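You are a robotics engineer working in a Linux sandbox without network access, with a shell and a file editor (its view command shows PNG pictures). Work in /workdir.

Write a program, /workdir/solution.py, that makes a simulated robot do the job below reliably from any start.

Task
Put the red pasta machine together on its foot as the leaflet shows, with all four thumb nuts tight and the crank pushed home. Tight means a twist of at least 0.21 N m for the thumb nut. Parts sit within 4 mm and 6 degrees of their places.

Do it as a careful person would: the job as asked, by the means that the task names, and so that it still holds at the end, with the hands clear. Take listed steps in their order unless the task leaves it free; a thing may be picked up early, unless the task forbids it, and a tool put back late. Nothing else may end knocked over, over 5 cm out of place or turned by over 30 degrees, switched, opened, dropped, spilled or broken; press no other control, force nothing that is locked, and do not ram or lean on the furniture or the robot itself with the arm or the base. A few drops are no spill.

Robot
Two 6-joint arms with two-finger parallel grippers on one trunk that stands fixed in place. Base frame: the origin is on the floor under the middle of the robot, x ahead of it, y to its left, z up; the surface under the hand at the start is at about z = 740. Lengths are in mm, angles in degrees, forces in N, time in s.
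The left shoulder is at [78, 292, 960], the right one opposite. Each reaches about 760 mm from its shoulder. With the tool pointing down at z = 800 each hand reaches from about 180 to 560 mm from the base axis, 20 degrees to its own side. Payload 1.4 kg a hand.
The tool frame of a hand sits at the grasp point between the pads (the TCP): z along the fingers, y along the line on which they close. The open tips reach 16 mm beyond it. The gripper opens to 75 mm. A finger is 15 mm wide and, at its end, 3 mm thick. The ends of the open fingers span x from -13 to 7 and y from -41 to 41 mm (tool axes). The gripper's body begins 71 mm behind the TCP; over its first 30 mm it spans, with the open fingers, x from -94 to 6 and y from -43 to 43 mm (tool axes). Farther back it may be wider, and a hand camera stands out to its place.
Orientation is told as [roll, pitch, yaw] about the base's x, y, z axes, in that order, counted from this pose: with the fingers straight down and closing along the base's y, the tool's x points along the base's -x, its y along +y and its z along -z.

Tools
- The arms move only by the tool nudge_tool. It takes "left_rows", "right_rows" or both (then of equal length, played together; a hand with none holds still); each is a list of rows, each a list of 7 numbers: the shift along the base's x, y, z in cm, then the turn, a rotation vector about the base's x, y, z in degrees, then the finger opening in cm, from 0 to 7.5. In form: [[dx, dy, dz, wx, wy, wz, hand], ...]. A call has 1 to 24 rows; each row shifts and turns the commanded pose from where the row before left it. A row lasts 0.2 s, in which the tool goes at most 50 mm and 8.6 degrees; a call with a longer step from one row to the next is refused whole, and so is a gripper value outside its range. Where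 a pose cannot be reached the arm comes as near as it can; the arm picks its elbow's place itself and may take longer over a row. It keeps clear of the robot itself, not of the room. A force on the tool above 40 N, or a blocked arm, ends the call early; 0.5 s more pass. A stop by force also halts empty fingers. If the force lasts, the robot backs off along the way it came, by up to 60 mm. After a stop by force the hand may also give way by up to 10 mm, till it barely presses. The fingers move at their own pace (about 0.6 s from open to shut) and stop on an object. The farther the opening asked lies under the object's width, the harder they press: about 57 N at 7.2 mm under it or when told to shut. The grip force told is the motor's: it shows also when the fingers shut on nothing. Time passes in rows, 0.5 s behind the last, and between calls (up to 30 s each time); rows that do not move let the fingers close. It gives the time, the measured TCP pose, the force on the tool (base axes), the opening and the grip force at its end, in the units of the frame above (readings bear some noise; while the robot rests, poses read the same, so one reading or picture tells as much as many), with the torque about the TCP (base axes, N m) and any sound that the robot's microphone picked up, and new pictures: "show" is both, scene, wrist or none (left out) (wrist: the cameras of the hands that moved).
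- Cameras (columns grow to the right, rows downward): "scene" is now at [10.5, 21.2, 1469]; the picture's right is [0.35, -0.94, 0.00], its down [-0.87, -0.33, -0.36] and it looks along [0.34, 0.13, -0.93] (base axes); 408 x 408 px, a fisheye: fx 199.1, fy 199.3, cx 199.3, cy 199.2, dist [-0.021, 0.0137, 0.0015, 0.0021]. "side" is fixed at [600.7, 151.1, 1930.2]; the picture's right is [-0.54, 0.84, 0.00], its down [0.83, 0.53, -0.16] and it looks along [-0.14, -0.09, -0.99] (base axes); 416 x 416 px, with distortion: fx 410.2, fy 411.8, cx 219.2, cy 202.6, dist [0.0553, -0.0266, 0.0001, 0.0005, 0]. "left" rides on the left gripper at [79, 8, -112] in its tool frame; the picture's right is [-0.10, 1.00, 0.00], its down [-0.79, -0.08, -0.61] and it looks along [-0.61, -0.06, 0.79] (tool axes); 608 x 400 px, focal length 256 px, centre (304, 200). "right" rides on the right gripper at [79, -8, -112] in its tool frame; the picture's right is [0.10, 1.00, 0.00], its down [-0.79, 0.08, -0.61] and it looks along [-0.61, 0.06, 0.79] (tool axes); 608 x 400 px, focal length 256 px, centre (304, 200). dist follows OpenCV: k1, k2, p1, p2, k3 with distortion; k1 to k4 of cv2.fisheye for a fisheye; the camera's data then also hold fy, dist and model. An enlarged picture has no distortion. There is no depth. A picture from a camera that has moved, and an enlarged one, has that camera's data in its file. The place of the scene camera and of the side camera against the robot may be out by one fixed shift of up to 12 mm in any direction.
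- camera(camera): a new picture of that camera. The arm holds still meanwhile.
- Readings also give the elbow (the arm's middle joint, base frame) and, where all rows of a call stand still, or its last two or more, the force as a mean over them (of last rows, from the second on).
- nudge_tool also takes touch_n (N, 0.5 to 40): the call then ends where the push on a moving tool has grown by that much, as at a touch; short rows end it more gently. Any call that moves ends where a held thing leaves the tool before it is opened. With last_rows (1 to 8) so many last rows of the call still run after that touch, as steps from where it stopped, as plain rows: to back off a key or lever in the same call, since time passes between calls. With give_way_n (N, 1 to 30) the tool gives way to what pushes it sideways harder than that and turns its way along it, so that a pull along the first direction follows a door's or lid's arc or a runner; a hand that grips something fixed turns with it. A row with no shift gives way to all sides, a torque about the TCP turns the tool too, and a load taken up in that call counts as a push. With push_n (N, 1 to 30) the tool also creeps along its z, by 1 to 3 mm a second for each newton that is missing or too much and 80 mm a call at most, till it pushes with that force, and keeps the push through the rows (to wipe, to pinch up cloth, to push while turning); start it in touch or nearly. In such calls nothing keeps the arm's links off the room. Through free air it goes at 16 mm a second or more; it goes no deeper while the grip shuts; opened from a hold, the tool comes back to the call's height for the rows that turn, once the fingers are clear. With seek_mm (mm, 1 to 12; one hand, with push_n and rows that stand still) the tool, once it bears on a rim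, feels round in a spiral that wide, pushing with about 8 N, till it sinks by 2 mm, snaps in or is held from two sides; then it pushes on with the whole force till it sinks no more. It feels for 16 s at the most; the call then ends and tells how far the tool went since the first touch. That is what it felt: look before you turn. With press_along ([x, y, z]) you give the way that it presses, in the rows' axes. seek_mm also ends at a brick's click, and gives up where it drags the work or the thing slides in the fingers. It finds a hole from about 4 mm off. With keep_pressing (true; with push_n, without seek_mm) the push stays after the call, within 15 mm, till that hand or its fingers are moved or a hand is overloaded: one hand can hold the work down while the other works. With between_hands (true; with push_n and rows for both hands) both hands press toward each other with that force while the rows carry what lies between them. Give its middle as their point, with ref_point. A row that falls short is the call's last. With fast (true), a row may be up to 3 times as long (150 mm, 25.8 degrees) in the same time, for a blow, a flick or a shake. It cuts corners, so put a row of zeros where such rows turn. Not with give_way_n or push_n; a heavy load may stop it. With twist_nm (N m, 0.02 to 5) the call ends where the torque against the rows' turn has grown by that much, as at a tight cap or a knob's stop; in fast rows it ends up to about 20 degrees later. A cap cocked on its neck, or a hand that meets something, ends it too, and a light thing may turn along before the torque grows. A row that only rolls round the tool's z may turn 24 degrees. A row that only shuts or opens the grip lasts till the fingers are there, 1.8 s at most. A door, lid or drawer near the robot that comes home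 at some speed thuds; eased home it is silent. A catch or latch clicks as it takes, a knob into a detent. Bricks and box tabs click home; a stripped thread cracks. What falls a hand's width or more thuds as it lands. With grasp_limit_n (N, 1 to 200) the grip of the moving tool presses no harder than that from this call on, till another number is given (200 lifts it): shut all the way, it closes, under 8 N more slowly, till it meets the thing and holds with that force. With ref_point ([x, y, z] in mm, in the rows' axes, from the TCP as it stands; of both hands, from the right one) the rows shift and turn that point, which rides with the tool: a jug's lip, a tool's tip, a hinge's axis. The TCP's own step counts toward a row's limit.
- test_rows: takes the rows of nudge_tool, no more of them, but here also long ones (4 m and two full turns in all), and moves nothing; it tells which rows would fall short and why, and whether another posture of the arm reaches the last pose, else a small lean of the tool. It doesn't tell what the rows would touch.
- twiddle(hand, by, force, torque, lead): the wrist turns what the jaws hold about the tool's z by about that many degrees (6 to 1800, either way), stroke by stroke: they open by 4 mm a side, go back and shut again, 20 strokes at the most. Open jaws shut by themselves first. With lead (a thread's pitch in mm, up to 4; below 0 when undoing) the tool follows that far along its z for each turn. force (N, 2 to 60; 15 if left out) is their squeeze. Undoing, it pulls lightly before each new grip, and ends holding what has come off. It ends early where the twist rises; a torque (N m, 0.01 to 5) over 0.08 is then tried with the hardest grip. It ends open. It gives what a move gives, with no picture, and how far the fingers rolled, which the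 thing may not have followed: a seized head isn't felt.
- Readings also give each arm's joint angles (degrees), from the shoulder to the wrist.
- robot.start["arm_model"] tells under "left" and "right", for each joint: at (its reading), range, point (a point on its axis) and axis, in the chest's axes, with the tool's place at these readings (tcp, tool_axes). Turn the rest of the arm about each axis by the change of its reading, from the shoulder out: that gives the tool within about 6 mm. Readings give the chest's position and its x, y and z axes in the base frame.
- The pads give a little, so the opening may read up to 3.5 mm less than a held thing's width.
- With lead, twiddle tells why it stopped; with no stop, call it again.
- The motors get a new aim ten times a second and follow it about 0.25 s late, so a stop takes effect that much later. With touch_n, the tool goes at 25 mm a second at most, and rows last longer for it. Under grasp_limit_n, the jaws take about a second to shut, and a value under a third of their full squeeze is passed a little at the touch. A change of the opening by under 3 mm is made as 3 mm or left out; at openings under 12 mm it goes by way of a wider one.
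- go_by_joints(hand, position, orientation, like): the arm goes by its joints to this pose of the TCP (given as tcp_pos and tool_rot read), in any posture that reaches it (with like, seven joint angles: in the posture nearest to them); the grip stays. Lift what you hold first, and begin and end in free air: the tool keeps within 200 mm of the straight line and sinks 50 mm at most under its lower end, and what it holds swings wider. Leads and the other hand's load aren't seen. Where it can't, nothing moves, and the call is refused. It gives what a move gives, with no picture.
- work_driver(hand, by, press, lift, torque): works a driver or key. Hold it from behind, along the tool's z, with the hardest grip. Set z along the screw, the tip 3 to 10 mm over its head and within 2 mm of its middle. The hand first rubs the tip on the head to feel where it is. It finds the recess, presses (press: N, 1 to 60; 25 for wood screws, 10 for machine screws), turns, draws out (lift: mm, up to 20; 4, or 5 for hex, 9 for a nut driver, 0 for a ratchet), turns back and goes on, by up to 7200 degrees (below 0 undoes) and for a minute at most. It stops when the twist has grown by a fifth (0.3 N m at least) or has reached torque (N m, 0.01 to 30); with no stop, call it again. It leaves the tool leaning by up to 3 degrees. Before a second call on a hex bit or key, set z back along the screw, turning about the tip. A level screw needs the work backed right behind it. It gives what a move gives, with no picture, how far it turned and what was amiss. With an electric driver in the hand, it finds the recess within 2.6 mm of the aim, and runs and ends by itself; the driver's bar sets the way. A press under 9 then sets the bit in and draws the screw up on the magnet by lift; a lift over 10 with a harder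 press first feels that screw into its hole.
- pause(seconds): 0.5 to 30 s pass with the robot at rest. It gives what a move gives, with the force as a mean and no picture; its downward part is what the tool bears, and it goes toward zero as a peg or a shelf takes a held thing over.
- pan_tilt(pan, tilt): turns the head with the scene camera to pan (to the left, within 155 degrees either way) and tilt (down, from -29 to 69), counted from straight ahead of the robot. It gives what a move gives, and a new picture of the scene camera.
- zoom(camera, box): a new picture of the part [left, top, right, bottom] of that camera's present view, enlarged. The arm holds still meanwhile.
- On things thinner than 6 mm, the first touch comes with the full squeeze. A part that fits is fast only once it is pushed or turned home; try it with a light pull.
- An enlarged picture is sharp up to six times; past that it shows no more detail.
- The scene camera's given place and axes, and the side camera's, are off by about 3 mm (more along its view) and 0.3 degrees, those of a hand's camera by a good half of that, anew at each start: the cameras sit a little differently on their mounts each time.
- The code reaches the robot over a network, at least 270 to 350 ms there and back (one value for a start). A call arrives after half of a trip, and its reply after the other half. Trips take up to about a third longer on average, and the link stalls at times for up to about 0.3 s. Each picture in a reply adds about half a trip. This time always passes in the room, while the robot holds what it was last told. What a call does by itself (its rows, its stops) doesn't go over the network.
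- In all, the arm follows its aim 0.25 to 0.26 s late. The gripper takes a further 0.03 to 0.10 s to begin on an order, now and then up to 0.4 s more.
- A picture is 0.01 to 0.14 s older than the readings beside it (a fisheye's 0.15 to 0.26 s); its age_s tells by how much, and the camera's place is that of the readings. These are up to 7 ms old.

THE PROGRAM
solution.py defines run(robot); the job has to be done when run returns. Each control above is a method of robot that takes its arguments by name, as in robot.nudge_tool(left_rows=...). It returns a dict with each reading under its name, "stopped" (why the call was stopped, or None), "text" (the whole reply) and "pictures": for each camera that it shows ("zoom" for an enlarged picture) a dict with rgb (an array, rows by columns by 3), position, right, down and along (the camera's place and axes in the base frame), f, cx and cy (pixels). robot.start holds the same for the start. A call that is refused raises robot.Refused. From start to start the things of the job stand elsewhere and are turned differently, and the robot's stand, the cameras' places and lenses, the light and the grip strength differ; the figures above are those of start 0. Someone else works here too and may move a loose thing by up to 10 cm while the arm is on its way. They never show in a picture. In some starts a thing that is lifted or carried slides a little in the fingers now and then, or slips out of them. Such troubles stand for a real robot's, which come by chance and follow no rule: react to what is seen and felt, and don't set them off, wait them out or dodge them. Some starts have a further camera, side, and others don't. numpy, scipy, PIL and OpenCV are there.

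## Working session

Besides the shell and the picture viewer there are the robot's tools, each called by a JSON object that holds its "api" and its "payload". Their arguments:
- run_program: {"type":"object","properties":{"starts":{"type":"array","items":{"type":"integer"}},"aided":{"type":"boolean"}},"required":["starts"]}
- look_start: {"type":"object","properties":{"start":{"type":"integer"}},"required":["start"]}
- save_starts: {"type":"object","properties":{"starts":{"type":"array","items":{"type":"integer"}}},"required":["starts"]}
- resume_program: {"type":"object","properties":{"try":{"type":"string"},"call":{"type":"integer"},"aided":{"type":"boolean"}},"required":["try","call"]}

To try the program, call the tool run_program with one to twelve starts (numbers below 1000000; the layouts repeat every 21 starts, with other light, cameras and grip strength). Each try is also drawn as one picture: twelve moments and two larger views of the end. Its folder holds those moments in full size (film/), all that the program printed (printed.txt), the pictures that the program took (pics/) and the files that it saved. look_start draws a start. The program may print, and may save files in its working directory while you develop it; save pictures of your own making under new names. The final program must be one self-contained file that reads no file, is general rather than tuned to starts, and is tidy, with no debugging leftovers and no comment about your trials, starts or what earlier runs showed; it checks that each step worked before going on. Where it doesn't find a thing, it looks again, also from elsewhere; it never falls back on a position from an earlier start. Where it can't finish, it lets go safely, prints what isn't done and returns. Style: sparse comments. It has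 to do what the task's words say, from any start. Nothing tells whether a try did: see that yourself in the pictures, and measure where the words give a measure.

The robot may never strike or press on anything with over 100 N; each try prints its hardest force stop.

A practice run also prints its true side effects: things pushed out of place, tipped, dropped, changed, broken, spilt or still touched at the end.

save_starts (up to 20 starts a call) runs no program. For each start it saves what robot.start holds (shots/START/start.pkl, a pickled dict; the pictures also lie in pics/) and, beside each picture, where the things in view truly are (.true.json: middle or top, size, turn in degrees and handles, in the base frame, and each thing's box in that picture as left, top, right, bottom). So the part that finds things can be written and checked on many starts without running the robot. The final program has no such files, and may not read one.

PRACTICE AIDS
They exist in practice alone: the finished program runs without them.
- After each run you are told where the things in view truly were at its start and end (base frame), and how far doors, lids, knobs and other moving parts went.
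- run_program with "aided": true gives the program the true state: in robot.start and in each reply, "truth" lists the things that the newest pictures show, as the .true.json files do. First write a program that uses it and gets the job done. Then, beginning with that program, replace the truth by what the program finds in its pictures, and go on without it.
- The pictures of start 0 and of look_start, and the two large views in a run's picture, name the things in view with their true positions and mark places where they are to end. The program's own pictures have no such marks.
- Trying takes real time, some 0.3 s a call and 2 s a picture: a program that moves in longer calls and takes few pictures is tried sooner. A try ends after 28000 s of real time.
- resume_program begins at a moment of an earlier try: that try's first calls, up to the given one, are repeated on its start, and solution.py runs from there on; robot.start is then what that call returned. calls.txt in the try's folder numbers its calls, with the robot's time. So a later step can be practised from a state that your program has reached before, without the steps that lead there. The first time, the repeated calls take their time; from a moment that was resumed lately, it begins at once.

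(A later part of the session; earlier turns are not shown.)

```bash
cd /workdir && cat src/g_plan.py
```

```text
# ---------------------------------------------------------------- grasps

PINCH = np.array([-1.0, 0.0, 9.0])
LENS, GAZE = np.array([79.0, 0.0, -112.0]), np.array([-0.61, 0.0, 0.79])
HANDLE = np.array([0.0, -30.0, -58.4])
X, Y, Z = EYE


def finger_balls():
    """Balls that fill a finger: centre, radius and the margin to keep."""
    balls = []
    for z in (14.5, 11.5, 8, 4, -1, -7, -14, -23, -34, -46, -58):
        far, inner, outer = (np.interp(-z, -FINGER[:, 0], FINGER[:, i]) for i in (1, 2, 3))
        r = (outer - inner) / 2
        count = int((FINGER_EDGE - far - 2 * r) / (1.6 * r + 2)) + 2
        balls += [(x, inner + r, z, r, 0.04 * (14.5 - z)) for x in np.linspace(far + r, FINGER_EDGE - r, count)]
    return np.array(balls)


FINGER_BALLS = finger_balls()
# Link, centre and radius with the margin to keep.
ARM_BALLS = np.array([(6, x, y, -77, 17) for x in np.linspace(-83, -5, 5) for y in np.linspace(-34, 34, 5)]
                     + [(6, -44, 0, z, 36) for z in (-105, -130, -155)] + [(6, -84, 0, -95, 20), (6, 85, 0, -120, 24)]
                     + [(6, x, 0, -122, 13) for x in (0, 18, 36, 54)]
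                     + [(4, 0, 0, 0, 46), (3, 70, 0, -74, 50), (3, 60, 0, -30, 48), (3, 0, 0, 0, 50), (2, 0, 0, 0, 55)]
                     + [(2, x, 0, 60, 48) for x in (40, 90, 140, 190)] + [(1, 0, 0, z, 52) for z in (80, 140, 200)], float)


def carried(places, points):
    """Points as each of an array of poses carries them."""
    return np.einsum('nij,kj->nki', places[:, :3, :3], points, optimize=True) + places[:, None, :3, 3]


def finger_centres(tools, widths):
    sides = [carried(tools, FINGER_BALLS[:, :3] * (1, s, 1)) + (s * widths / 2 * tools[:, :3, 1].T).T[:, None] for s in BOTH]
    return np.concatenate(sides, 1)


def sites(kind):
    """Where a part can be pinched: point, closing axis, width, cost, and whether that serves only to fetch it."""
    def signed(*values):
        return sorted({s * v for v in values for s in BOTH})

    def around(point, axis, width, cost, step=15, rough=False):
        return [(point, rot(axis * a) @ X, width, cost, rough) for a in range(0, 180, step)]

    if kind in FRAMES:
        return ([((x, 0, z), Y, 22, abs(x) / 12 + (z > 50), abs(x) > 35) for x in signed(0, 16, 30, 47) for z in (54, 47)]
                + [((x, 0, 31), Y, 22, 4, True) for x in signed(47)]
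                + [((0, 19, 30), X, 32 if kind == 'dial frame' else 22, 5, True), ((0, -2, 31), Z, 62, 5, False)])
    if kind == 'chute':
        return [((0, y, z), X, 52, abs(y) / 12 + z - 9, abs(y) > 45) for y in signed(0, 20, 40, 58) for z in (8, 9.5, 11)]
    if kind == 'scraper':
        return ([((0, y, z), X, 4, abs(y) / 20 + z / 3 - 3, abs(y) > 50) for y in signed(0, 20, 40, 66) for z in (10, 12)]
                + [((x, y, 7.5), Z, 15, 5, False) for x in signed(3) for y in signed(0, 40)])
    if kind == 'bearing':
        return ([((x, 0, z), Y, 14, 1.5 * (x == 0) + z / 4 - 5, False) for x in signed(0, 6.5) for z in (21, 24)]
                + [((0, 0, z), X, 23, 2, False) for z in (12, 22)] + [((0, 0, 6), Y, 14, 2, False), ((0, 0, 15), Z, 30, 4, True)])
    if kind == 'roller':
        return [s for y in signed(0, 14, 35, 62) for s in around((0, y, 0), Y, 25, abs(y) / 7, 12, abs(y) > 20)]
    if kind == 'yoke':
        return ([((x, 0, 24.5), Y, 22, abs(x) / 12, abs(x) > 35) for x in signed(0, 16, 30, 47)]
                + [((x, 0, 26.4), Z, 11, 5, False) for x in signed(14)])
    if kind == 'nut':
        return around((0, 0, 12), Z, 27.5, 0) + [((0, 0, 8.5), Z, 17, 3, True)]
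    if kind == 'hopper':
        return ([((0, y, z), Y, 3.2, 1, False) for y in signed(69.4) for z in (23, 27)]
                + [((0, y, 32), X, 56.6, 1 + abs(y) / 20, False) for y in signed(0, 25, 50)]
                + [((s * 24.3, y, 27), ry(s * 19.8) @ X, 2.5, 3 + abs(y) / 25, False) for s in BOTH for y in signed(0, 40)])
    return (around((0, -9, 0), Y, 20, 2, 15, True) + around(HANDLE, Y, 19.2, 1, 10) + around(HANDLE - 16 * Y, Y, 19.2, 2, 10)
            + [((0, -7.5, z), Y, 4.7, 2, True) for z in (-20, -32)])


class Grasps:
    """Tool poses in a part's frame that pinch it without touching it elsewhere."""

    def __init__(self, kind):
        rows = []
        for point, axis, width, cost, rough in sites(kind):
            first = unit(np.cross(axis, Z if abs(axis[2]) < 0.999 else Y))
            backs = (0,) if kind == 'chute' else (0, 3)
            for along, y, back in itertools.product([rot(axis * a) @ first for a in range(0, 360, 9)], (axis, -axis), backs):
                turn = np.c_[np.cross(y, along), y, along]
                rows.append((pose(turn, point - turn @ PINCH - back * along), width, cost + back / 2, rough))
        tools, widths, costs, rough = map(np.array, zip(*rows))
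        free = (SHAPES[kind].distance(finger_centres(tools, widths + 4)) > np.tile(FINGER_BALLS[:, 3], 2) + 0.3).all(1)
        near = ARM_BALLS[ARM_BALLS[:, 0] == 6]
        free &= (SHAPES[kind].distance(carried(tools, near[:, 1:4])) > near[:, 4]).all(1)
        if kind == 'scraper':
            ends = carried(np.linalg.inv(tools), np.array([(0, -83, 7), (0, 83, 7)])) - LENS
            costs = costs + 4 * ~((unit(ends) @ GAZE > 0.82) & (ends[..., 0] > -70)).any(1)
        self.tools, self.widths, self.costs, self.rough = tools[free], widths[free], costs[free], rough[free]
        self.grips, self.spans = self.tools, self.widths

    def slanted(self, shape, reached):
        """The same grips, taken at a slant: the part turns as the pads close on it."""
        angles = np.array([(a, b) for a in (0, -15, 15, -29, 29, -42, 42) for b in (0, -20, 20, -40, 40) if 0 < np.hypot(a, b) < 52])
        tools = self.tools[:, None] @ np.array([nudged(np.eye(4), (0, 0, 0, a, 0, b), PINCH) for a, b in angles])
        i, j = np.nonzero(reached(tools))
        tools, spans, caught = tools[i, j], np.full(len(i), np.inf), np.zeros((len(i), 2), bool)
        pads = np.tile((FINGER_BALLS[:, 2] < 10) & (FINGER_BALLS[:, 2] > -8), 2)
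        for extra in np.arange(44, -8, -4):
            gaps = shape.distance(finger_centres(tools, (self.widths[i] + extra).clip(0))) - np.tile(FINGER_BALLS[:, 3], 2)
            spans = np.where((gaps.min(1) > -0.3) & ((extra == 44) | (spans == self.widths[i] + extra + 4)), self.widths[i] + extra, spans)
            caught |= (pads & (gaps < -0.5)).reshape(len(i), 2, -1).any(2)
        good = caught.all(1) & (spans < 68)
        other, i, j = copy.copy(self), i[good], j[good]
        other.tools, other.spans, other.grips, other.widths = tools[good], spans[good], self.tools[i], self.widths[i]
        other.costs, other.rough = self.costs[i] + 2 + (norm(angles[j] * (1, 0.7), axis=1) / 13) ** 2, np.ones(len(i), bool)
        return other


def way_out(tools):
    """The steepest way up that keeps the fingers in their planes."""
    y = tools[..., :3, 1]
    return unit(UP - y * y[..., 2:] - 0.05 * tools[..., :3, 2])


def raised(tools, by):
    tools = tools.copy()
    tools[..., :3, 3] += by
    return tools


# ---------------------------------------------------------------- planning

ROOMY, HOVER, OTHER_ARM = 10.0, 45.0, 265.0
PARK = np.array([-8.0, -25, 108, 75, 90, 0])
ALOFT = np.array([-6.0, -25, 100, 25, 90, 0])


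class Target:
    """A pose to bring a part to, from so far along a direction; the hand may have to shift on from there."""

    def __init__(self, place, cost=0.0, entry=30.0, way=UP, seat=None, turned=False, onward=None):
        self.place, self.cost, self.entry, self.way = place, cost, entry, way
        self.seat, self.final, self.turned, self.onward = seat, seat is not None, turned, onward

    def adopt(self, place, axis):
        """Takes over how a part is turned about an axis round which it looks the same."""
        turn = pose(rot(axis * (rotvec(inv(self.place) @ place) @ axis)))
        self.place, self.seat = self.place @ turn, self.seat @ turn


class Move:
    """A pinch, told in the part's frame, and where the part goes with it."""

    def __init__(self, arm, grasps, index, gap, target, cost):
        self.arm, self.gap, self.target, self.cost = arm, gap, target, cost
        self.tool, self.grip, self.rough = grasps.tools[index], grasps.grips[index], grasps.rough[index]
        self.width, self.span = grasps.widths[index], grasps.spans[index]


def stroke_costs(wrist, reached):
    """The cost of a short stroke from each of the evenly turned poses along the last axis, going clockwise."""
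    free, steps = reached, 0
    for k in range(1, 11):
        free = free & np.roll(reached & (np.abs(wrist - np.roll(wrist, -1, -1)) < 60), k, -1)
        steps = steps + free
    return np.where(steps >= 3, 0.6 * (10 - steps), np.inf)


class Planner:
    def __init__(self, bench, arms):
        self.bench, self.arms, self.known = bench, arms, {}

    def grasps(self, kind):
            self.known[kind] = Grasps(kind)
        return self.known[kind]

    def clearance(self, centres, radii, but=(), cap=ROOMY, table=True):
        """The least gap, up to cap, between each row of balls and the room."""
        points, radii = centres.reshape(-1, 3), np.broadcast_to(radii, centres.shape[:2]).ravel()
        above = points[:, 2] - TABLE_Z - radii
        gaps = np.minimum(cap, above + np.minimum(3, 3 * above + 2)) if table else np.full(len(points), float(cap))
        for normal, level in self.bench.walls:
            gaps = np.minimum(gaps, level - 5 - points @ normal - radii)
        x, y, z = points.T.copy()
        for shape, place in self.bench.bodies(but) + [(TRUNK, np.eye(4))]:
            corners = apply(place, shape.corners)
            low, high, reach = corners.min(0), corners.max(0), radii + cap
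            i = np.flatnonzero((z - reach < high[2]) & (y - reach < high[1]) & (y + reach > low[1]))
            i = i[(x[i] - reach[i] < high[0]) & (x[i] + reach[i] > low[0])]
            local = apply(inv(place), points[i])
            for piece in shape.pieces if len(i) else []:
                j = np.flatnonzero(np.maximum(piece.low - local, local - piece.high).max(1) < reach[i])
                gaps[i[j]] = np.minimum(gaps[i[j]], piece.distance(local[j]) - radii[i[j]])
        return gaps.reshape(centres.shape[:2]).min(1)

    def arm_clearance(self, arm, q, widths, but=(), cap=ROOMY, load=None):
        """The same for an arm in each of the postures q, its fingers at each of the widths, with a load in its hand."""
        links = arm.links(q)
        centres = [carried(links[k], ARM_BALLS[ARM_BALLS[:, 0] == k, 1:4]) for k in (6, 4, 3, 2, 1)]
        centres += [finger_centres(links[6], w + np.zeros(len(q))) for w in widths]
        radii = np.r_[ARM_BALLS[:, 4], np.tile(FINGER_BALLS[:, 3] + FINGER_BALLS[:, 4], 2 * len(widths))]
        if load is not None:
            centres, radii = centres + [carried(links[6], load)], np.r_[radii, np.full(len(load), 2.0)]
        centres = np.concatenate(centres, 1)
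        return np.minimum(self.clearance(centres, radii, but, cap), (centres[..., 1] * arm.side - radii).min(1) + OTHER_ARM)

    def route(self, arm, goal, opening):
        """The corners of a way through joint space that keeps clear of the room."""
        held = [arm.held] if arm.held else []
        load = apply(arm.in_hand, arm.held.shape.at[::len(arm.held.shape.at) // 90]) if held else None
        widths, nodes = {arm.width, max(opening, arm.width)}, [arm.q, goal]
        for q in nodes[:2]:
            tool = arm.tool(q)
            back = unit((arm.tool(PARK)[:3, 3] - tool[:3, 3]) * (1, 1, 0))
            options = [arm.joints(shifted(tool, up * UP + pull * back)) for up, pull in ((45, 0), (100, 15), (160, 70))]
            options += [q - (0, a, 0, 0, 0, 0) for a in (7, 18)] + [np.r_[q[0], PARK[1:k], q[k:]] for k in (4, 6)]
            nodes += [option for option in options if slack(option) > 2]
        nodes = np.array(nodes + [PARK])
        ends = arm.tool(nodes[:2])[:, :3, 3]
        rooms = self.arm_clearance(arm, nodes[:2], widths, held, 28, load)
        costs = norm((nodes[:, None] - nodes) * (8, 8, 7, 6, 5, 5), axis=2) / 40 + 3
        checked = set()
        while True:
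            before, way = dijkstra(costs, indices=1, return_predecessors=True)[1], [0]
            while way[-1] != 1:
                way.append(before[way[-1]])
            fresh = {tuple(sorted(edge)) for edge in zip(way, way[1:])} - checked
            if not fresh:
                return nodes[way[1:]]
            for a, b in fresh:
                path = np.array(arm.sweep(nodes[a], nodes[b], 14))
                away = norm(arm.tool(path)[:, None, :3, 3] - ends, axis=2)
                lack = (rooms - 2 + 0.25 * away).min(1).clip(None, 28) - self.arm_clearance(arm, path, widths, held, 28, load)
                costs[a, b] = costs[b, a] = costs[a, b] + 3 * lack.max().clip(0)
            checked |= fresh

    def strain(self, arm, tools, away, elbow=30, least=2.5):
        """Postures for tool poses, and how awkward they are there and a way off; inf out of reach."""
        q, off = arm.joints(tools), arm.joints(raised(tools, away))
        spare = np.minimum(slack(q), slack(off) + 1)
        with np.errstate(invalid='ignore'):
            cost = ((14 - spare).clip(0) / 3 + (50 - q[..., 2]).clip(0) / 10 + (np.abs(q[..., 4] - 90) / 50) ** 4
                    + (np.degrees(np.arccos(-tools[..., 2, 2].clip(-1, 1))) / 36) ** 2)
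            return q, np.where((spare > least) & (np.abs(q[..., 4] - 90) < 76) & (q[..., 2] > elbow), cost, np.inf)

    def picks(self, arm, thing, place, grasps, among):
        """The cost of each of these grasps on a part at a place, and how far the fingers may stand off it."""
        tools, widths = place @ grasps.tools[among], grasps.spans[among]
        q, cost = self.strain(arm, tools, HOVER * way_out(tools))
        gaps, i = np.zeros(len(among)), np.flatnonzero(np.isfinite(cost))
        if len(i):
            room = self.arm_clearance(arm, q[i], [widths[i], widths[i] + 6], [thing], 6)
            cost[i] += np.where(room > 0.5, 5 / room.clip(0.5), np.inf)
            i = i[room > 0.5]
            gaps[i] = 3
        if len(i):
            tips = finger_centres(tools[i], np.minimum(widths[i] + 18, 75))
            wide = self.clearance(tips, np.tile(FINGER_BALLS[:, 3], 2), [thing], 3, False) > 2.5
            gaps[i[wide]], cost[i[~wide]] = 9, cost[i[~wide]] + 2
        if len(i) and grasps.tools is not grasps.grips:
            swung = carried(tools[i] @ np.linalg.inv(grasps.grips[among[i]]), thing.shape.at[::len(thing.shape.at) // 40])
            cost[i] += 6 * (self.clearance(swung, 0, [thing], 3, False) < 2)
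        return cost + grasps.costs[among], gaps

    def drops(self, arm, thing, grips, widths, costs, targets, limit=np.inf, leeway=0.0, enough=1):
        """The cost of each pair of a grip and a target; room for the hand is checked till enough cheap ones are found."""
        places, away = np.array([t.place for t in targets]), np.array([t.way * t.entry for t in targets])
< truncated lines 265-305 >
...dship(self, thing, place):
        """How hard a part at a place will be to pinch once the machine stands."""
        self.bench.fixtures['machine'] = Thing('machine', self.bench.foot.place)
        options = self.pickable(thing, self.grasps(thing.kind), place)
        del self.bench.fixtures['machine']
        return min((costs[0] for _, costs, _ in options.values()), default=np.inf)

    def best_move(self, thing, grasps, options, targets, most=2000):
        best = None
        for arm, (among, costs, gaps) in options.items():
            i = np.flatnonzero(~(grasps.rough[among] & targets[0].final))[:most]
            if len(i):
                total = self.drops(arm, thing, grasps.grips[among[i]], grasps.widths[among[i]], costs[i], targets,
                                   best.cost if best else np.inf)
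                g, t = np.unravel_index(np.argmin(total), total.shape)
                if np.isfinite(total[g, t]):
                    best = Move(arm, grasps, among[i[g]], gaps[i[g]], targets[t], total[g, t])
        return best

    def spots(self, thing, rests, count=140):
        """Free places on the table's near part to set a part down at."""
        shape, yaws = thing.shape, range(0, 360, 30)
        turned = np.array([self.bench.rested(shape, rz(a) @ r, np.zeros(3)) for r in rests for a in yaws])
        grid = np.mgrid[280:500:25, -500:501:25, :1].reshape(3, -1).T
        places = np.concatenate([raised(turned, at) for at in grid[self.bench.on_table(grid, 35)]])
        points = carried(places, shape.at[::len(shape.at) // 40])
        room = np.where(self.bench.on_table(points, 15).all(1), self.clearance(points, 0, [thing], 45, False), 0)
        room[(self.bench.floor(points) > TABLE_Z).any(1)] = 0
        room = np.minimum(room, self.bench.foot.shape.distance(apply(inv(self.bench.foot.place), points)).min(1) / 1.6)
        places, room = places[room > 14], room[room > 14]
        chosen = np.argsort(-room - 35 * RANDOM.random(len(room)))
        return [Target(places[i], 60 / room[i]) for i in chosen[:count * 4]]

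    def finishing_costs(self, thing, goals, spots):
        """What it would cost to take a part from each spot to its goal, going by reach alone at the spot."""
        grasps, places = self.grasps(thing.kind), np.array([s.place for s in spots])
        best = np.full(len(spots), np.inf)
        for arm in self.arms:
            among = np.flatnonzero(~grasps.rough)
            costs = self.drops(arm, thing, grasps.tools[among], grasps.widths[among], grasps.costs[among], goals, 30, 0, 1000).min(1)
            i = np.argsort(costs)[:min(np.isfinite(costs).sum(), 150)]
            if len(i):
                tools = places[:, None] @ grasps.tools[among[i]]
                low = carried(tools.reshape(-1, 4, 4), LOWEST)[..., 2].min(1).reshape(tools.shape[:2]) < TABLE_Z + 0.7
                best = np.minimum(best, (self.strain(arm, tools, HOVER * UP)[1] + costs[i] + np.where(low, np.inf, 0)).min(1))
        return best

    def waystations(self, thing, goals):
        """Spots to set a part down at, each with what it would still cost from there."""
        nearest = nearest_rest(thing)
        spots = self.spots(thing, [RESTS[thing.kind][0]] + [nearest] * (nearest is not RESTS[thing.kind][0]))
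        left = self.finishing_costs(thing, goals, spots) if spots else np.array([])
        good = np.array([s.place for s, cost in zip(spots, left) if np.isfinite(cost)])
        for spot, cost in zip(spots, left):
            if np.isinf(cost):
                apart = (3 - np.einsum('nij,ij->n', good[:, :3, :3], spot.place[:3, :3])
                         + norm(good[:, :3, 3] - spot.place[:3, 3], axis=1) / 150).min() if len(good) else 0
                cost = 25 + 3 * apart
            spot.cost += cost
        return spots

    def stroke(self, nut):
        """The arm and the tool poses of the longest stroke that turns a nut clockwise on its stud."""
        best = (0, None, None)
        for arm, tilt in itertools.product(self.arms, range(-54, 55, 9)):
            turns = [rz(a) @ ry(tilt) @ DOWN for a in range(0, -720, -6)]
            tools = np.array([pose(turn, apply(nut.place, (0, 0, 12)) - turn @ PINCH) for turn in turns])
            q, cost = self.strain(arm, tools, -10 * UP, 40, 8)
            free = np.isfinite(cost)
            if free.any():
                free[free] = self.arm_clearance(arm, q[free], [28, 48], [nut], 6) > 0.5
            first = 0
            for i in np.flatnonzero(free):
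                first = first if i and free[i - 1] and np.abs(q[i] - q[i - 1]).max() < 25 else i
                start = max(first, i - 32)
                worth = (i - start) / (1 + cost[start:i + 1].mean() / 12)
                best = max(best, (worth, arm, tools[start:i + 1]), key=lambda b: b[0])
        if not best[0]:
            raise Trouble('the nut cannot be turned')
        return best[1:]

    def pushing_grip(self, crank, seat):
        """The arm and the grip on the crank's hub with which it is best pushed in."""
        grasps, push, best = self.grasps('crank'), np.r_[seat[:3, 1], 0, 0, 0], (np.inf, None, None)
        among = np.flatnonzero(norm(carried(grasps.tools, PINCH[None])[:, 0, ::2], axis=1) < 4)
        for arm in self.arms:
            costs = self.picks(arm, crank, seat, grasps, among)[0] / 3 + crank.shunned(arm, grasps.tools[among])
            for i in np.flatnonzero(np.isfinite(costs)):
                q = arm.joints(seat @ grasps.tools[among[i]])
                cost = costs[i] + 100 * np.abs(torques(arm.side, q, seat[:3, 3], push)[3:]).max() + (16 - slack(q)).clip(0)
                best = min(best, (cost, arm, grasps.tools[among[i]]), key=lambda b: b[0])
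        if best[1] is None:
            raise Trouble('the crank cannot be pushed')
        return best[1:]

    def plan(self, thing, goals, aside=False):
        """The next move for a part: to its goal or, where that is out of reach or awkward, to a better place."""
        grasps = self.grasps(thing.kind)
        options = self.pickable(thing, grasps, thing.place)
        direct = None if aside else self.best_move(thing, grasps, options, goals)
        if direct and direct.cost < 13 + 6 * (thing.moves + (thing.kind == 'crank')):
            return direct
        moves, tiers = [direct], [(grasps, options)]
        if min((costs[0] for _, costs, _ in options.values()), default=np.inf) > 14 and thing.kind not in ROUND:
            grasps = grasps.slanted(thing.shape, lambda tools: self.within_reach(thing.place @ tools))
            tiers.append((grasps, self.pickable(thing, grasps, thing.place)))
        spots = any(options for _, options in tiers) and self.waystations(thing, goals)
        moves += [self.best_move(thing, grasps, options, spots, 120) for grasps, options in tiers if spots]
        return min(filter(None, moves), key=lambda move: move.cost + move.target.final * (3 - 6 * thing.moves), default=None)

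    def within_reach(self, tools):
        low = carried(tools.reshape(-1, 4, 4), LOWEST)[..., 2].min(1).reshape(tools.shape[:-2]) < TABLE_Z
        return ~low & np.any([np.isfinite(self.strain(arm, tools, HOVER * UP)[1]) for arm in self.arms], 0)

    def slides(self, thing):
        """The shifts over the table that a part has room for, each with how hard it would be to pinch there."""
        points, rated = apply(thing.place, thing.shape.at[::len(thing.shape.at) // 60]), []
        least = min(3, self.clearance(points[None], 0, [thing], 3, False)[0] - 0.5)
        for way in (rz(a) @ X for a in np.arange(0, 360, 22.5)):
            path = points + np.arange(5, 141, 5)[:, None, None] * way
            room = np.where(self.bench.on_table(path, 20).all(1), self.clearance(path, 0, [thing], 30, False), -np.inf)
            for k in range(5, int(np.cumprod(room > least).sum()), 4):
                place = shifted(thing.place, 5 * (k + 1) * way)
                x, y, _ = apply(place, thing.shape.middle)
                cost = min(1.5 * self.hardship(thing, place), 15 + np.hypot(x - 60, abs(y) - 300) / 15)
                rated.append((cost + k / 20 + 20 / room[k].clip(2) + 6 / room[2:k].min().clip(1), 5 * (k + 1) * way))
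        return sorted(rated, key=lambda r: r[0])

    def drag(self, thing):
        """How to slide a part under the shut fingers to a better place: arm, tool pose at the touch, and shift."""
        shape, place, middle = thing.shape, thing.place, thing.middle()
        half = (shape.high - shape.low) / 2 * (np.abs(place[2, :3]) < 0.7)
        sizes = [np.linspace(-h + 6, h - 6, 2 * int(min(h / 12, 2)) + 1) if h > 14 else [0] for h in half]
        best = (np.inf, None, None, None)
        for worth, shift in self.slides(thing)[:30]:
            if worth > best[0]:
                break
            way = unit(shift)
            tops = apply(place, shape.middle + np.array(list(itertools.product(*sizes)))) - 5 * way * (thing.kind == 'nut')
            for top in tops:
                under = [depth_along([thing.body()], top + 100 * UP + a * way, -UP[None])[0] for a in (0, 1)]
                if not np.isfinite(under).all():
                    continue
                lead = (top - middle) @ way
                cost = worth + norm(np.cross(top - middle, way)[2]) / 6 + max(0, -lead) / 8 + 12 * max(0, under[1] - under[0])
                for arm in self.arms if cost < best[0] else ():
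                    strain, tool = self.fingertip(arm, thing, top + (100 - under[0]) * UP, shift)
                    best = min(best, (cost + strain, arm, tool, shift), key=lambda b: b[0])
        return best

    def fingertip(self, arm, thing, point, shift):
        """The best way for an arm to hold its shut fingers on a point and on along a shift, and its cost."""
        heading = np.degrees(np.arctan2(point[1] - 300 * arm.side, point[0] - 60))
        turns = rz(heading) @ FINGERTIP_TURNS
        corners = np.einsum('nij,kj->nki', turns, [(x, y, 16) for x in (-6, 6) for y in (-2.8, 2.8)])
        weights = np.exp(-corners[..., 2:] + corners[..., 2:].min(1, keepdims=True))
        tools = np.tile(np.eye(4), (len(turns), 1, 1))
        tools[:, :3, :3], tools[:, :3, 3] = turns, point - np.sum(corners * weights, 1) / weights.sum(1)
        cost = np.maximum(*[self.strain(arm, raised(tools, at), 25 * UP, 26, 2)[1] for at in (0 * shift, shift)])
        i = np.argsort(cost)[:min(np.isfinite(cost).sum(), 300)]
        room = np.full(len(i), 6.0)
        for at, but in [(share * shift, [thing]) for share in (0, 1, 0.5, 0.25, 0.75)] + [(8 * UP, [])]:
            if len(i):
                room = np.minimum(room, self.arm_clearance(arm, arm.joints(raised(tools[i], at)), [0], but, 6))
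                i, room = i[room > 0.5], room[room > 0.5]
        cost = cost[i] + 8 / room
        return (cost.min(), tools[i[np.argmin(cost)]]) if len(i) else (np.inf, None)


FINGERTIP_TURNS = np.array([ry(-lean) @ rx(roll) @ rz(spin) @ DOWN for lean in [0, 12, 22, 31, *range(38, 66, 3)]
                            for roll in range(-36, 37, 12) for spin in range(-110, 111, 20)])
RANDOM = np.random.default_rng(1)
# The corners of the hand that can be lowest.
LOWEST = np.array([(6, 0, 16), (-6, 0, 16), (-25, 0, -5), (-65, 0, -38), (-100, 0, -62), (110, 0, -105)], float)


# ---------------------------------------------------------------- the leaflet's steps

# Per part: how far from its seat it meets narrow places, with how much it feels along x and y at each,
# and how closely it has to be aimed at the first.
GATES = {'dial frame': ({105: (1, 1)}, (1.2, 1.2, 1, 2, 2, 1.5)), 'crank frame': ({105: (1, 1)}, (1.2, 1.2, 1, 2, 2, 1.5)),
         'chute': ({62: (0.4, 1), 4: (1, 0.4)}, (2, 1.0, 1, 2.5, 3, 1.2)),
         'scraper': ({22: (1, 0.4), 12: (0.5, 1)}, (1.1, 1.2, 1, 0.7, 4, 0.5)),
         'bearing': ({10: (1, 1)}, (1.0, 1.0, 1, 2.5, 2.5, 1.5)),
         'roller': ({18: (1, 0.6), 6.4: (0.4, 1)}, (1.3, 1.0, 1, 1.5, 8, 0.8)),
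         'yoke': ({43: (1, 1)}, (1.2, 1.2, 1, 2, 2, 1.5)), 'nut': ({11: (1, 1)}, (0.8, 0.8, 1, 2.5, 2.5, 20)),
         'hopper': ({9: (1, 1)}, (1.3, 1.3, 1, 1.5, 3, 0.9)), 'crank': ({21.4: (1, 1)}, (1.2, 1, 1.2, 2, 10, 2))}


ROUND = {'nut': Z, 'roller': Y, 'crank': Y}


def misfit(thing, seat):
    """How far a part is from its seat; 1 is as far as may be."""
    off = offset(inv(seat) @ thing.place, np.eye(4))
    off[3:] *= 1 - ROUND.get(thing.kind, 0)
    return max(norm(thing.middle() - apply(seat, thing.shape.middle)) / 3.2, norm(off[3:]) / 5)


def lead_ins(kind):
    """Ways into a close fit, told at its gate: the pose to land in, then stages of pose, sideways wrench and rows.

    Held askew, the part dips a corner in, and is pushed along till the walls line it up."""
    def dipped(turn, corner, at):
        return pose(turn, at - turn @ corner)

    ways = []
    for a, b in itertools.product(BOTH, BOTH) if kind == 'bearing' else ():
        first = dipped(ry(4.5 * a) @ rx(-6.5 * b), (11.5 * a, 7 * b, 0), (9.9 * a, 5.4 * b, -1.3))
        push = np.array([2.4 * a, 2.4 * b, 0, 0, 0, 0])
        ways.append((first, [(shifted(first, (2 * a, 2 * b, -2.5)), push, 9), (pose(EYE, -5 * UP), push / 2, 5)]))
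    for a in BOTH if kind == 'scraper' else ():
        first, push = dipped(ry(22 * a), (2 * a, 0, 0), (0, 0, -0.5)), np.array([2.0 * a, 0, 0, 0, 0, 0])
        ways.append((first, [(shifted(first, (1.5 * a, 0, -3)), push, 7), (pose(EYE, (0.5 * a, 0, -5)), push / 2, 8)]))
    return ways


def goals_for(kind, seat):
    """The poses in which a part sits right, or from which it drops or swings into its seat."""
    entry = max(GATES[kind][0]) + 14
    if kind == 'crank':
        turned = {a: seat @ pose(ry(a)) for a in range(-110, 111, 10)}
        return [Target(place, abs(a) / 14, entry, -seat[:3, 1], place,
                       onward=apply(turned[np.clip(a, -30, 30)], HANDLE) - apply(place, HANDLE)) for a, place in turned.items()]
    turns = [rz(a) for a in range(0, 360, 15 if kind == 'nut' else PERIOD.get(kind, 360))]
    if kind == 'roller':
        turns = [turn @ ry(a) for turn in turns for a in range(-60, 61, 12)]
    drops = {'chute': (0, 2, 4, 6), 'roller': (0, 6, 12)}.get(kind, (0,))
    return [Target(seat @ pose(turn, drop * UP), drop / 3, entry - drop, UP, seat @ pose(turn), kind == 'nut')
            for turn in turns for drop in drops]


STEPS = [[('dial frame', (0, STUD_Y, 0), 0), ('crank frame', (0, -STUD_Y, 0), 180)],
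         [('chute', (0, 0, 0), 0)],
         [('scraper', (a * ROLLER_X, 0, 40), 0) for a in (1, -1)],
         [('bearing', (a * ROLLER_X, b * STUD_Y, 52), 0) for a in (1, -1) for b in BOTH],
         [('roller', (a * ROLLER_X, 0, 68.1), 0) for a in (1, -1)],
         [('yoke', (0, b * STUD_Y, FRAME_TOP), 0) for b in BOTH],
         [('nut', (a * STUD_X, b * STUD_Y, YOKE_TOP), 0) for a in (1, -1) for b in BOTH],
         [('hopper', (0, 0, YOKE_TOP), 0)],
         [('crank', (0, -110, 30), 0)]]
```

```bash
cd /workdir && sed -n 262,308p src/g_plan.py; cat src/j_job.py
```

```text
    def drops(self, arm, thing, grips, widths, costs, targets, limit=np.inf, leeway=0.0, enough=1):
        """The cost of each pair of a grip and a target; room for the hand is checked till enough cheap ones are found."""
        places, away = np.array([t.place for t in targets]), np.array([t.way * t.entry for t in targets])
        tools = places[None] @ grips[:, None]
        q, cost = self.strain(arm, tools, away, 46 - 8 * leeway, 5.5 - 1.5 * leeway)
        postures = [q]
        if targets[0].final:
            cost = cost + (6 * (tools[..., 2, :3] @ GAZE + 0.5).clip(0)) ** 2
        if targets[0].turned:
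            cost = cost + stroke_costs(q[..., 5], np.isfinite(cost))
        if targets[0].onward is not None:
            q, more = self.strain(arm, raised(tools, np.array([t.onward for t in targets])), HOVER * UP, 35, 4 - leeway)
            postures, cost = postures + [q], cost + more / 4
        cost = (cost + costs[:, None] + [t.cost for t in targets]).ravel()
        order, total = np.argsort(cost)[:8000], np.full(len(cost), np.inf)
        for start in range(0, len(order), 200):
            i = order[start:start + 200]
            i = i[cost[i] + 0.8 < min(limit, np.sort(total)[:enough][-1])]
            if not len(i):
                break
            width = widths[i // len(targets)]
            room = leeway + np.min([self.arm_clearance(arm, q.reshape(-1, 6)[i], [width, width + 5], [thing], 6) for q in postures], 0)
            total[i] = cost[i] + np.where(room > 0.3, 5 / room.clip(0.3), np.inf)
        return np.where(total < limit, total, np.inf).reshape(len(grips), -1)

    def best_target(self, arm, targets, leeway=2.0):
        """The best of the targets for the part in a hand, if it can reach any."""
        if not targets:
            return None
        costs = self.drops(arm, arm.held, inv(arm.in_hand)[None], np.array([arm.width + 2]), np.zeros(1), targets, leeway=leeway)
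        return targets[np.argmin(costs)] if np.isfinite(costs).any() else None

    def pickable(self, thing, grasps, place):
        """Per arm, the grasps that it can take on a part at a place: indices, costs and finger gaps."""
        among, options = np.flatnonzero((place @ grasps.tools)[:, 2, 2] < -0.1), {}
        for arm in self.arms:
            cost, gaps = self.picks(arm, thing, place, grasps, among)
            cost += thing.shunned(arm, grasps.tools[among])
            i = np.argsort(cost)[:np.isfinite(cost).sum()]
            if len(i):
                options[arm] = among[i], cost[i], gaps[i]
        return options

    def hardship(self, thing, place):
        """How hard a part at a place will be to pinch once the machine stands."""
        self.bench.fixtures['machine'] = Thing('machine', self.bench.foot.place)
        options = self.pickable(thing, self.grasps(thing.kind), place)


# ---------------------------------------------------------------- the job

class Job:
    def __init__(self, robot):
        self.bench, self.arms = Bench(), [Arm(robot, name) for name in SIDES]
        self.eyes, self.planner = Eyes(robot, self.bench, self.arms), Planner(self.bench, self.arms)
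        self.hands = Hands(self.arms, self.bench, self.eyes, self.planner)
        self.to_do, self.placed = [slot for step in STEPS for slot in step], None

    def begin(self):
        for arm in self.arms:
            lifted = np.r_[0.7 * arm.q[0], PARK[1:]]
            arm.follow(arm.sweep(arm.q, lifted) + arm.sweep(lifted, ALOFT))
            arm.parked = True
        self.eyes.survey()

    def seat(self, slot):
        return self.bench.foot.place @ pose(rz(slot[2]), slot[1])

    def shift(self, thing, dearest=50):
        """One go at bringing a part to a handier place; tells whether there was a way."""
        goals = goals_for(thing.kind, self.seat(next(slot for slot in self.to_do if slot[0] == thing.kind)))
        move = self.planner.plan(thing, goals, True)
        if move:
            self.carry(thing, move, goals)
            return True
        cost, *drag = self.planner.drag(thing)
        if cost < dearest:
            log('== drag', thing.kind, drag[0].name, thing.middle(), drag[2], 'cost %.1f' % cost)  # DEBUG
            thing.moves += 1
            self.hands.drag(thing, *drag)
        return cost < dearest

    def clear_back(self):
        """Fetches a part that the machine would hide from the hands; tells whether there was one."""
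        for thing in self.bench.things:
            x, y, _ = apply(inv(self.bench.foot.place), thing.middle())
            if x > 50 and abs(y) < 170 and thing.kind not in FRAMES and thing.moves < 3:
                if np.isinf(self.planner.hardship(thing, thing.place)) and self.shift(thing, 90):
                    return True
        return False

    def fetch(self, things):
        """One go at bringing one of these parts within reach, if need be by moving its neighbours away."""
        loose = [t for t in self.bench.things if not t.fitted and not self.bench.in_machine(t)]
        things = [t for t in things if t in loose]
        gaps = {other: min(t.shape.distance(apply(inv(t.place) @ other.place, other.shape.at)).min() for t in things)
                for other in loose if things and other not in things and not other.moves}
        neighbours = sorted((other for other in gaps if gaps[other] < 70), key=gaps.get)
        return any(self.shift(t) for t in things + neighbours) or any(self.shift(t, np.inf) for t in things)

    def carry(self, thing, move, goals):
        """Picks a part up; gives the goal that it can be taken to, or sets it down."""
        arm = move.arm
        log('== %s %s from' % (thing.kind, arm.name), thing.middle(), 'to', move.target.place[:3, 3], 'cost %.1f final %d rough %d gap %d' % (move.cost, move.target.final, move.rough, move.gap), 'lean', lean(thing.place @ move.tool), lean(move.target.place @ move.grip), 'slant', rotvec(inv(move.grip) @ move.tool).round(), 'pinch', apply(move.grip, PINCH), move.grip[:3, 1])  # DEBUG
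        self.hands.pick(thing, move)
        target = self.planner.best_target(arm, goals if move.target.final else [move.target])
        target = target or self.planner.best_target(arm, self.planner.waystations(thing, goals))
        if not target:
            return self.hands.put_back(arm)
        return target if target.final else self.hands.set_down(arm, target)

    def mount(self, kind, seat):
        """One go at bringing a part of this kind to its seat or nearer to it."""
        goals, things = goals_for(kind, seat), [t for t in self.bench.things if t.kind == kind and not t.fitted]
        plans = [plan for plan in ((self.planner.plan(t, goals), t) for t in things) if plan[0]]
        if not plans:
            if self.fetch(things):
                return
            raise Trouble(f'no {kind} can be reached')
        move, thing = min(plans, key=lambda plan: plan[0].cost + 6 * (not plan[0].target.final))
        arm, target = move.arm, self.carry(thing, move, goals)
        if not target:
            return
        log('   goal', offset(target.place, seat), 'lean', lean(target.place @ inv(arm.in_hand)))  # DEBUG
        thing.failures.append((arm, move.tool))
        self.hands.insert(arm, target)
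        thing.fitted, self.placed, thing.failures = True, thing, []
        if kind == 'crank':
            self.hands.swing_down(arm, seat)
        self.hands.let_go(arm, self.hands.release_opening(arm))
        if kind not in ('nut', 'crank') and not self.eyes.check_seat(arm, thing, target.seat):
            self.placed = None
            raise Trouble(f'the {kind} does not sit right')

    def step(self, slot):
        """One go at a step of the leaflet; tells whether it is done."""
        kind, seat = slot[0], self.seat(slot)
        if not any(t.fitted for t in self.bench.things) and self.clear_back():
            return False
        if not self.placed:
            self.mount(kind, seat)
            if self.placed and kind in ('nut', 'crank'): self.checkpoint()  # DEBUG
        if not self.placed:
            return False
        if kind == 'nut':
            self.hands.screw_down(self.placed, seat)
        if kind == 'crank':
            self.hands.push_home(self.placed, seat)
        self.placed = None
        return True

    def search(self):
        for arm in self.arms:
            if np.abs(arm.q - ALOFT).max() > 12:
                self.hands.travel(arm, ALOFT)
        self.eyes.look_over()

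    def recover(self, trouble):
        """Brings the hands back to being empty and in free air."""
        for arm in self.arms:
            thing = arm.held
            if thing and thing.fitted:
                self.hands.let_go(arm, arm.width + 16)
            elif thing and (isinstance(trouble, Slipped) or arm.width < 1):
                self.bench.things.remove(thing)
                self.hands.let_go(arm, max(arm.opening, 30))
            elif thing:
                self.hands.put_back(arm)
        if isinstance(trouble, Lost):
            self.bench.things.remove(trouble.thing)
            self.placed = None

    def work(self):
        trouble = None
        for _ in range(120):
            if not self.to_do:
                break
            try:
                if trouble:
                    self.recover(trouble)
                trouble = None
                self.checkpoint()  # DEBUG
                if self.bench.missing():
                    self.search()
                if self.step(self.to_do[0]):
                    self.to_do.pop(0)
            except Trouble as error:
                trouble = error
                log('TROUBLE', error)  # DEBUG
                self.troubles = getattr(self, 'troubles', 0) + 1  # DEBUG
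                if self.troubles > SETUP.get('troubles', 4): raise  # DEBUG
```

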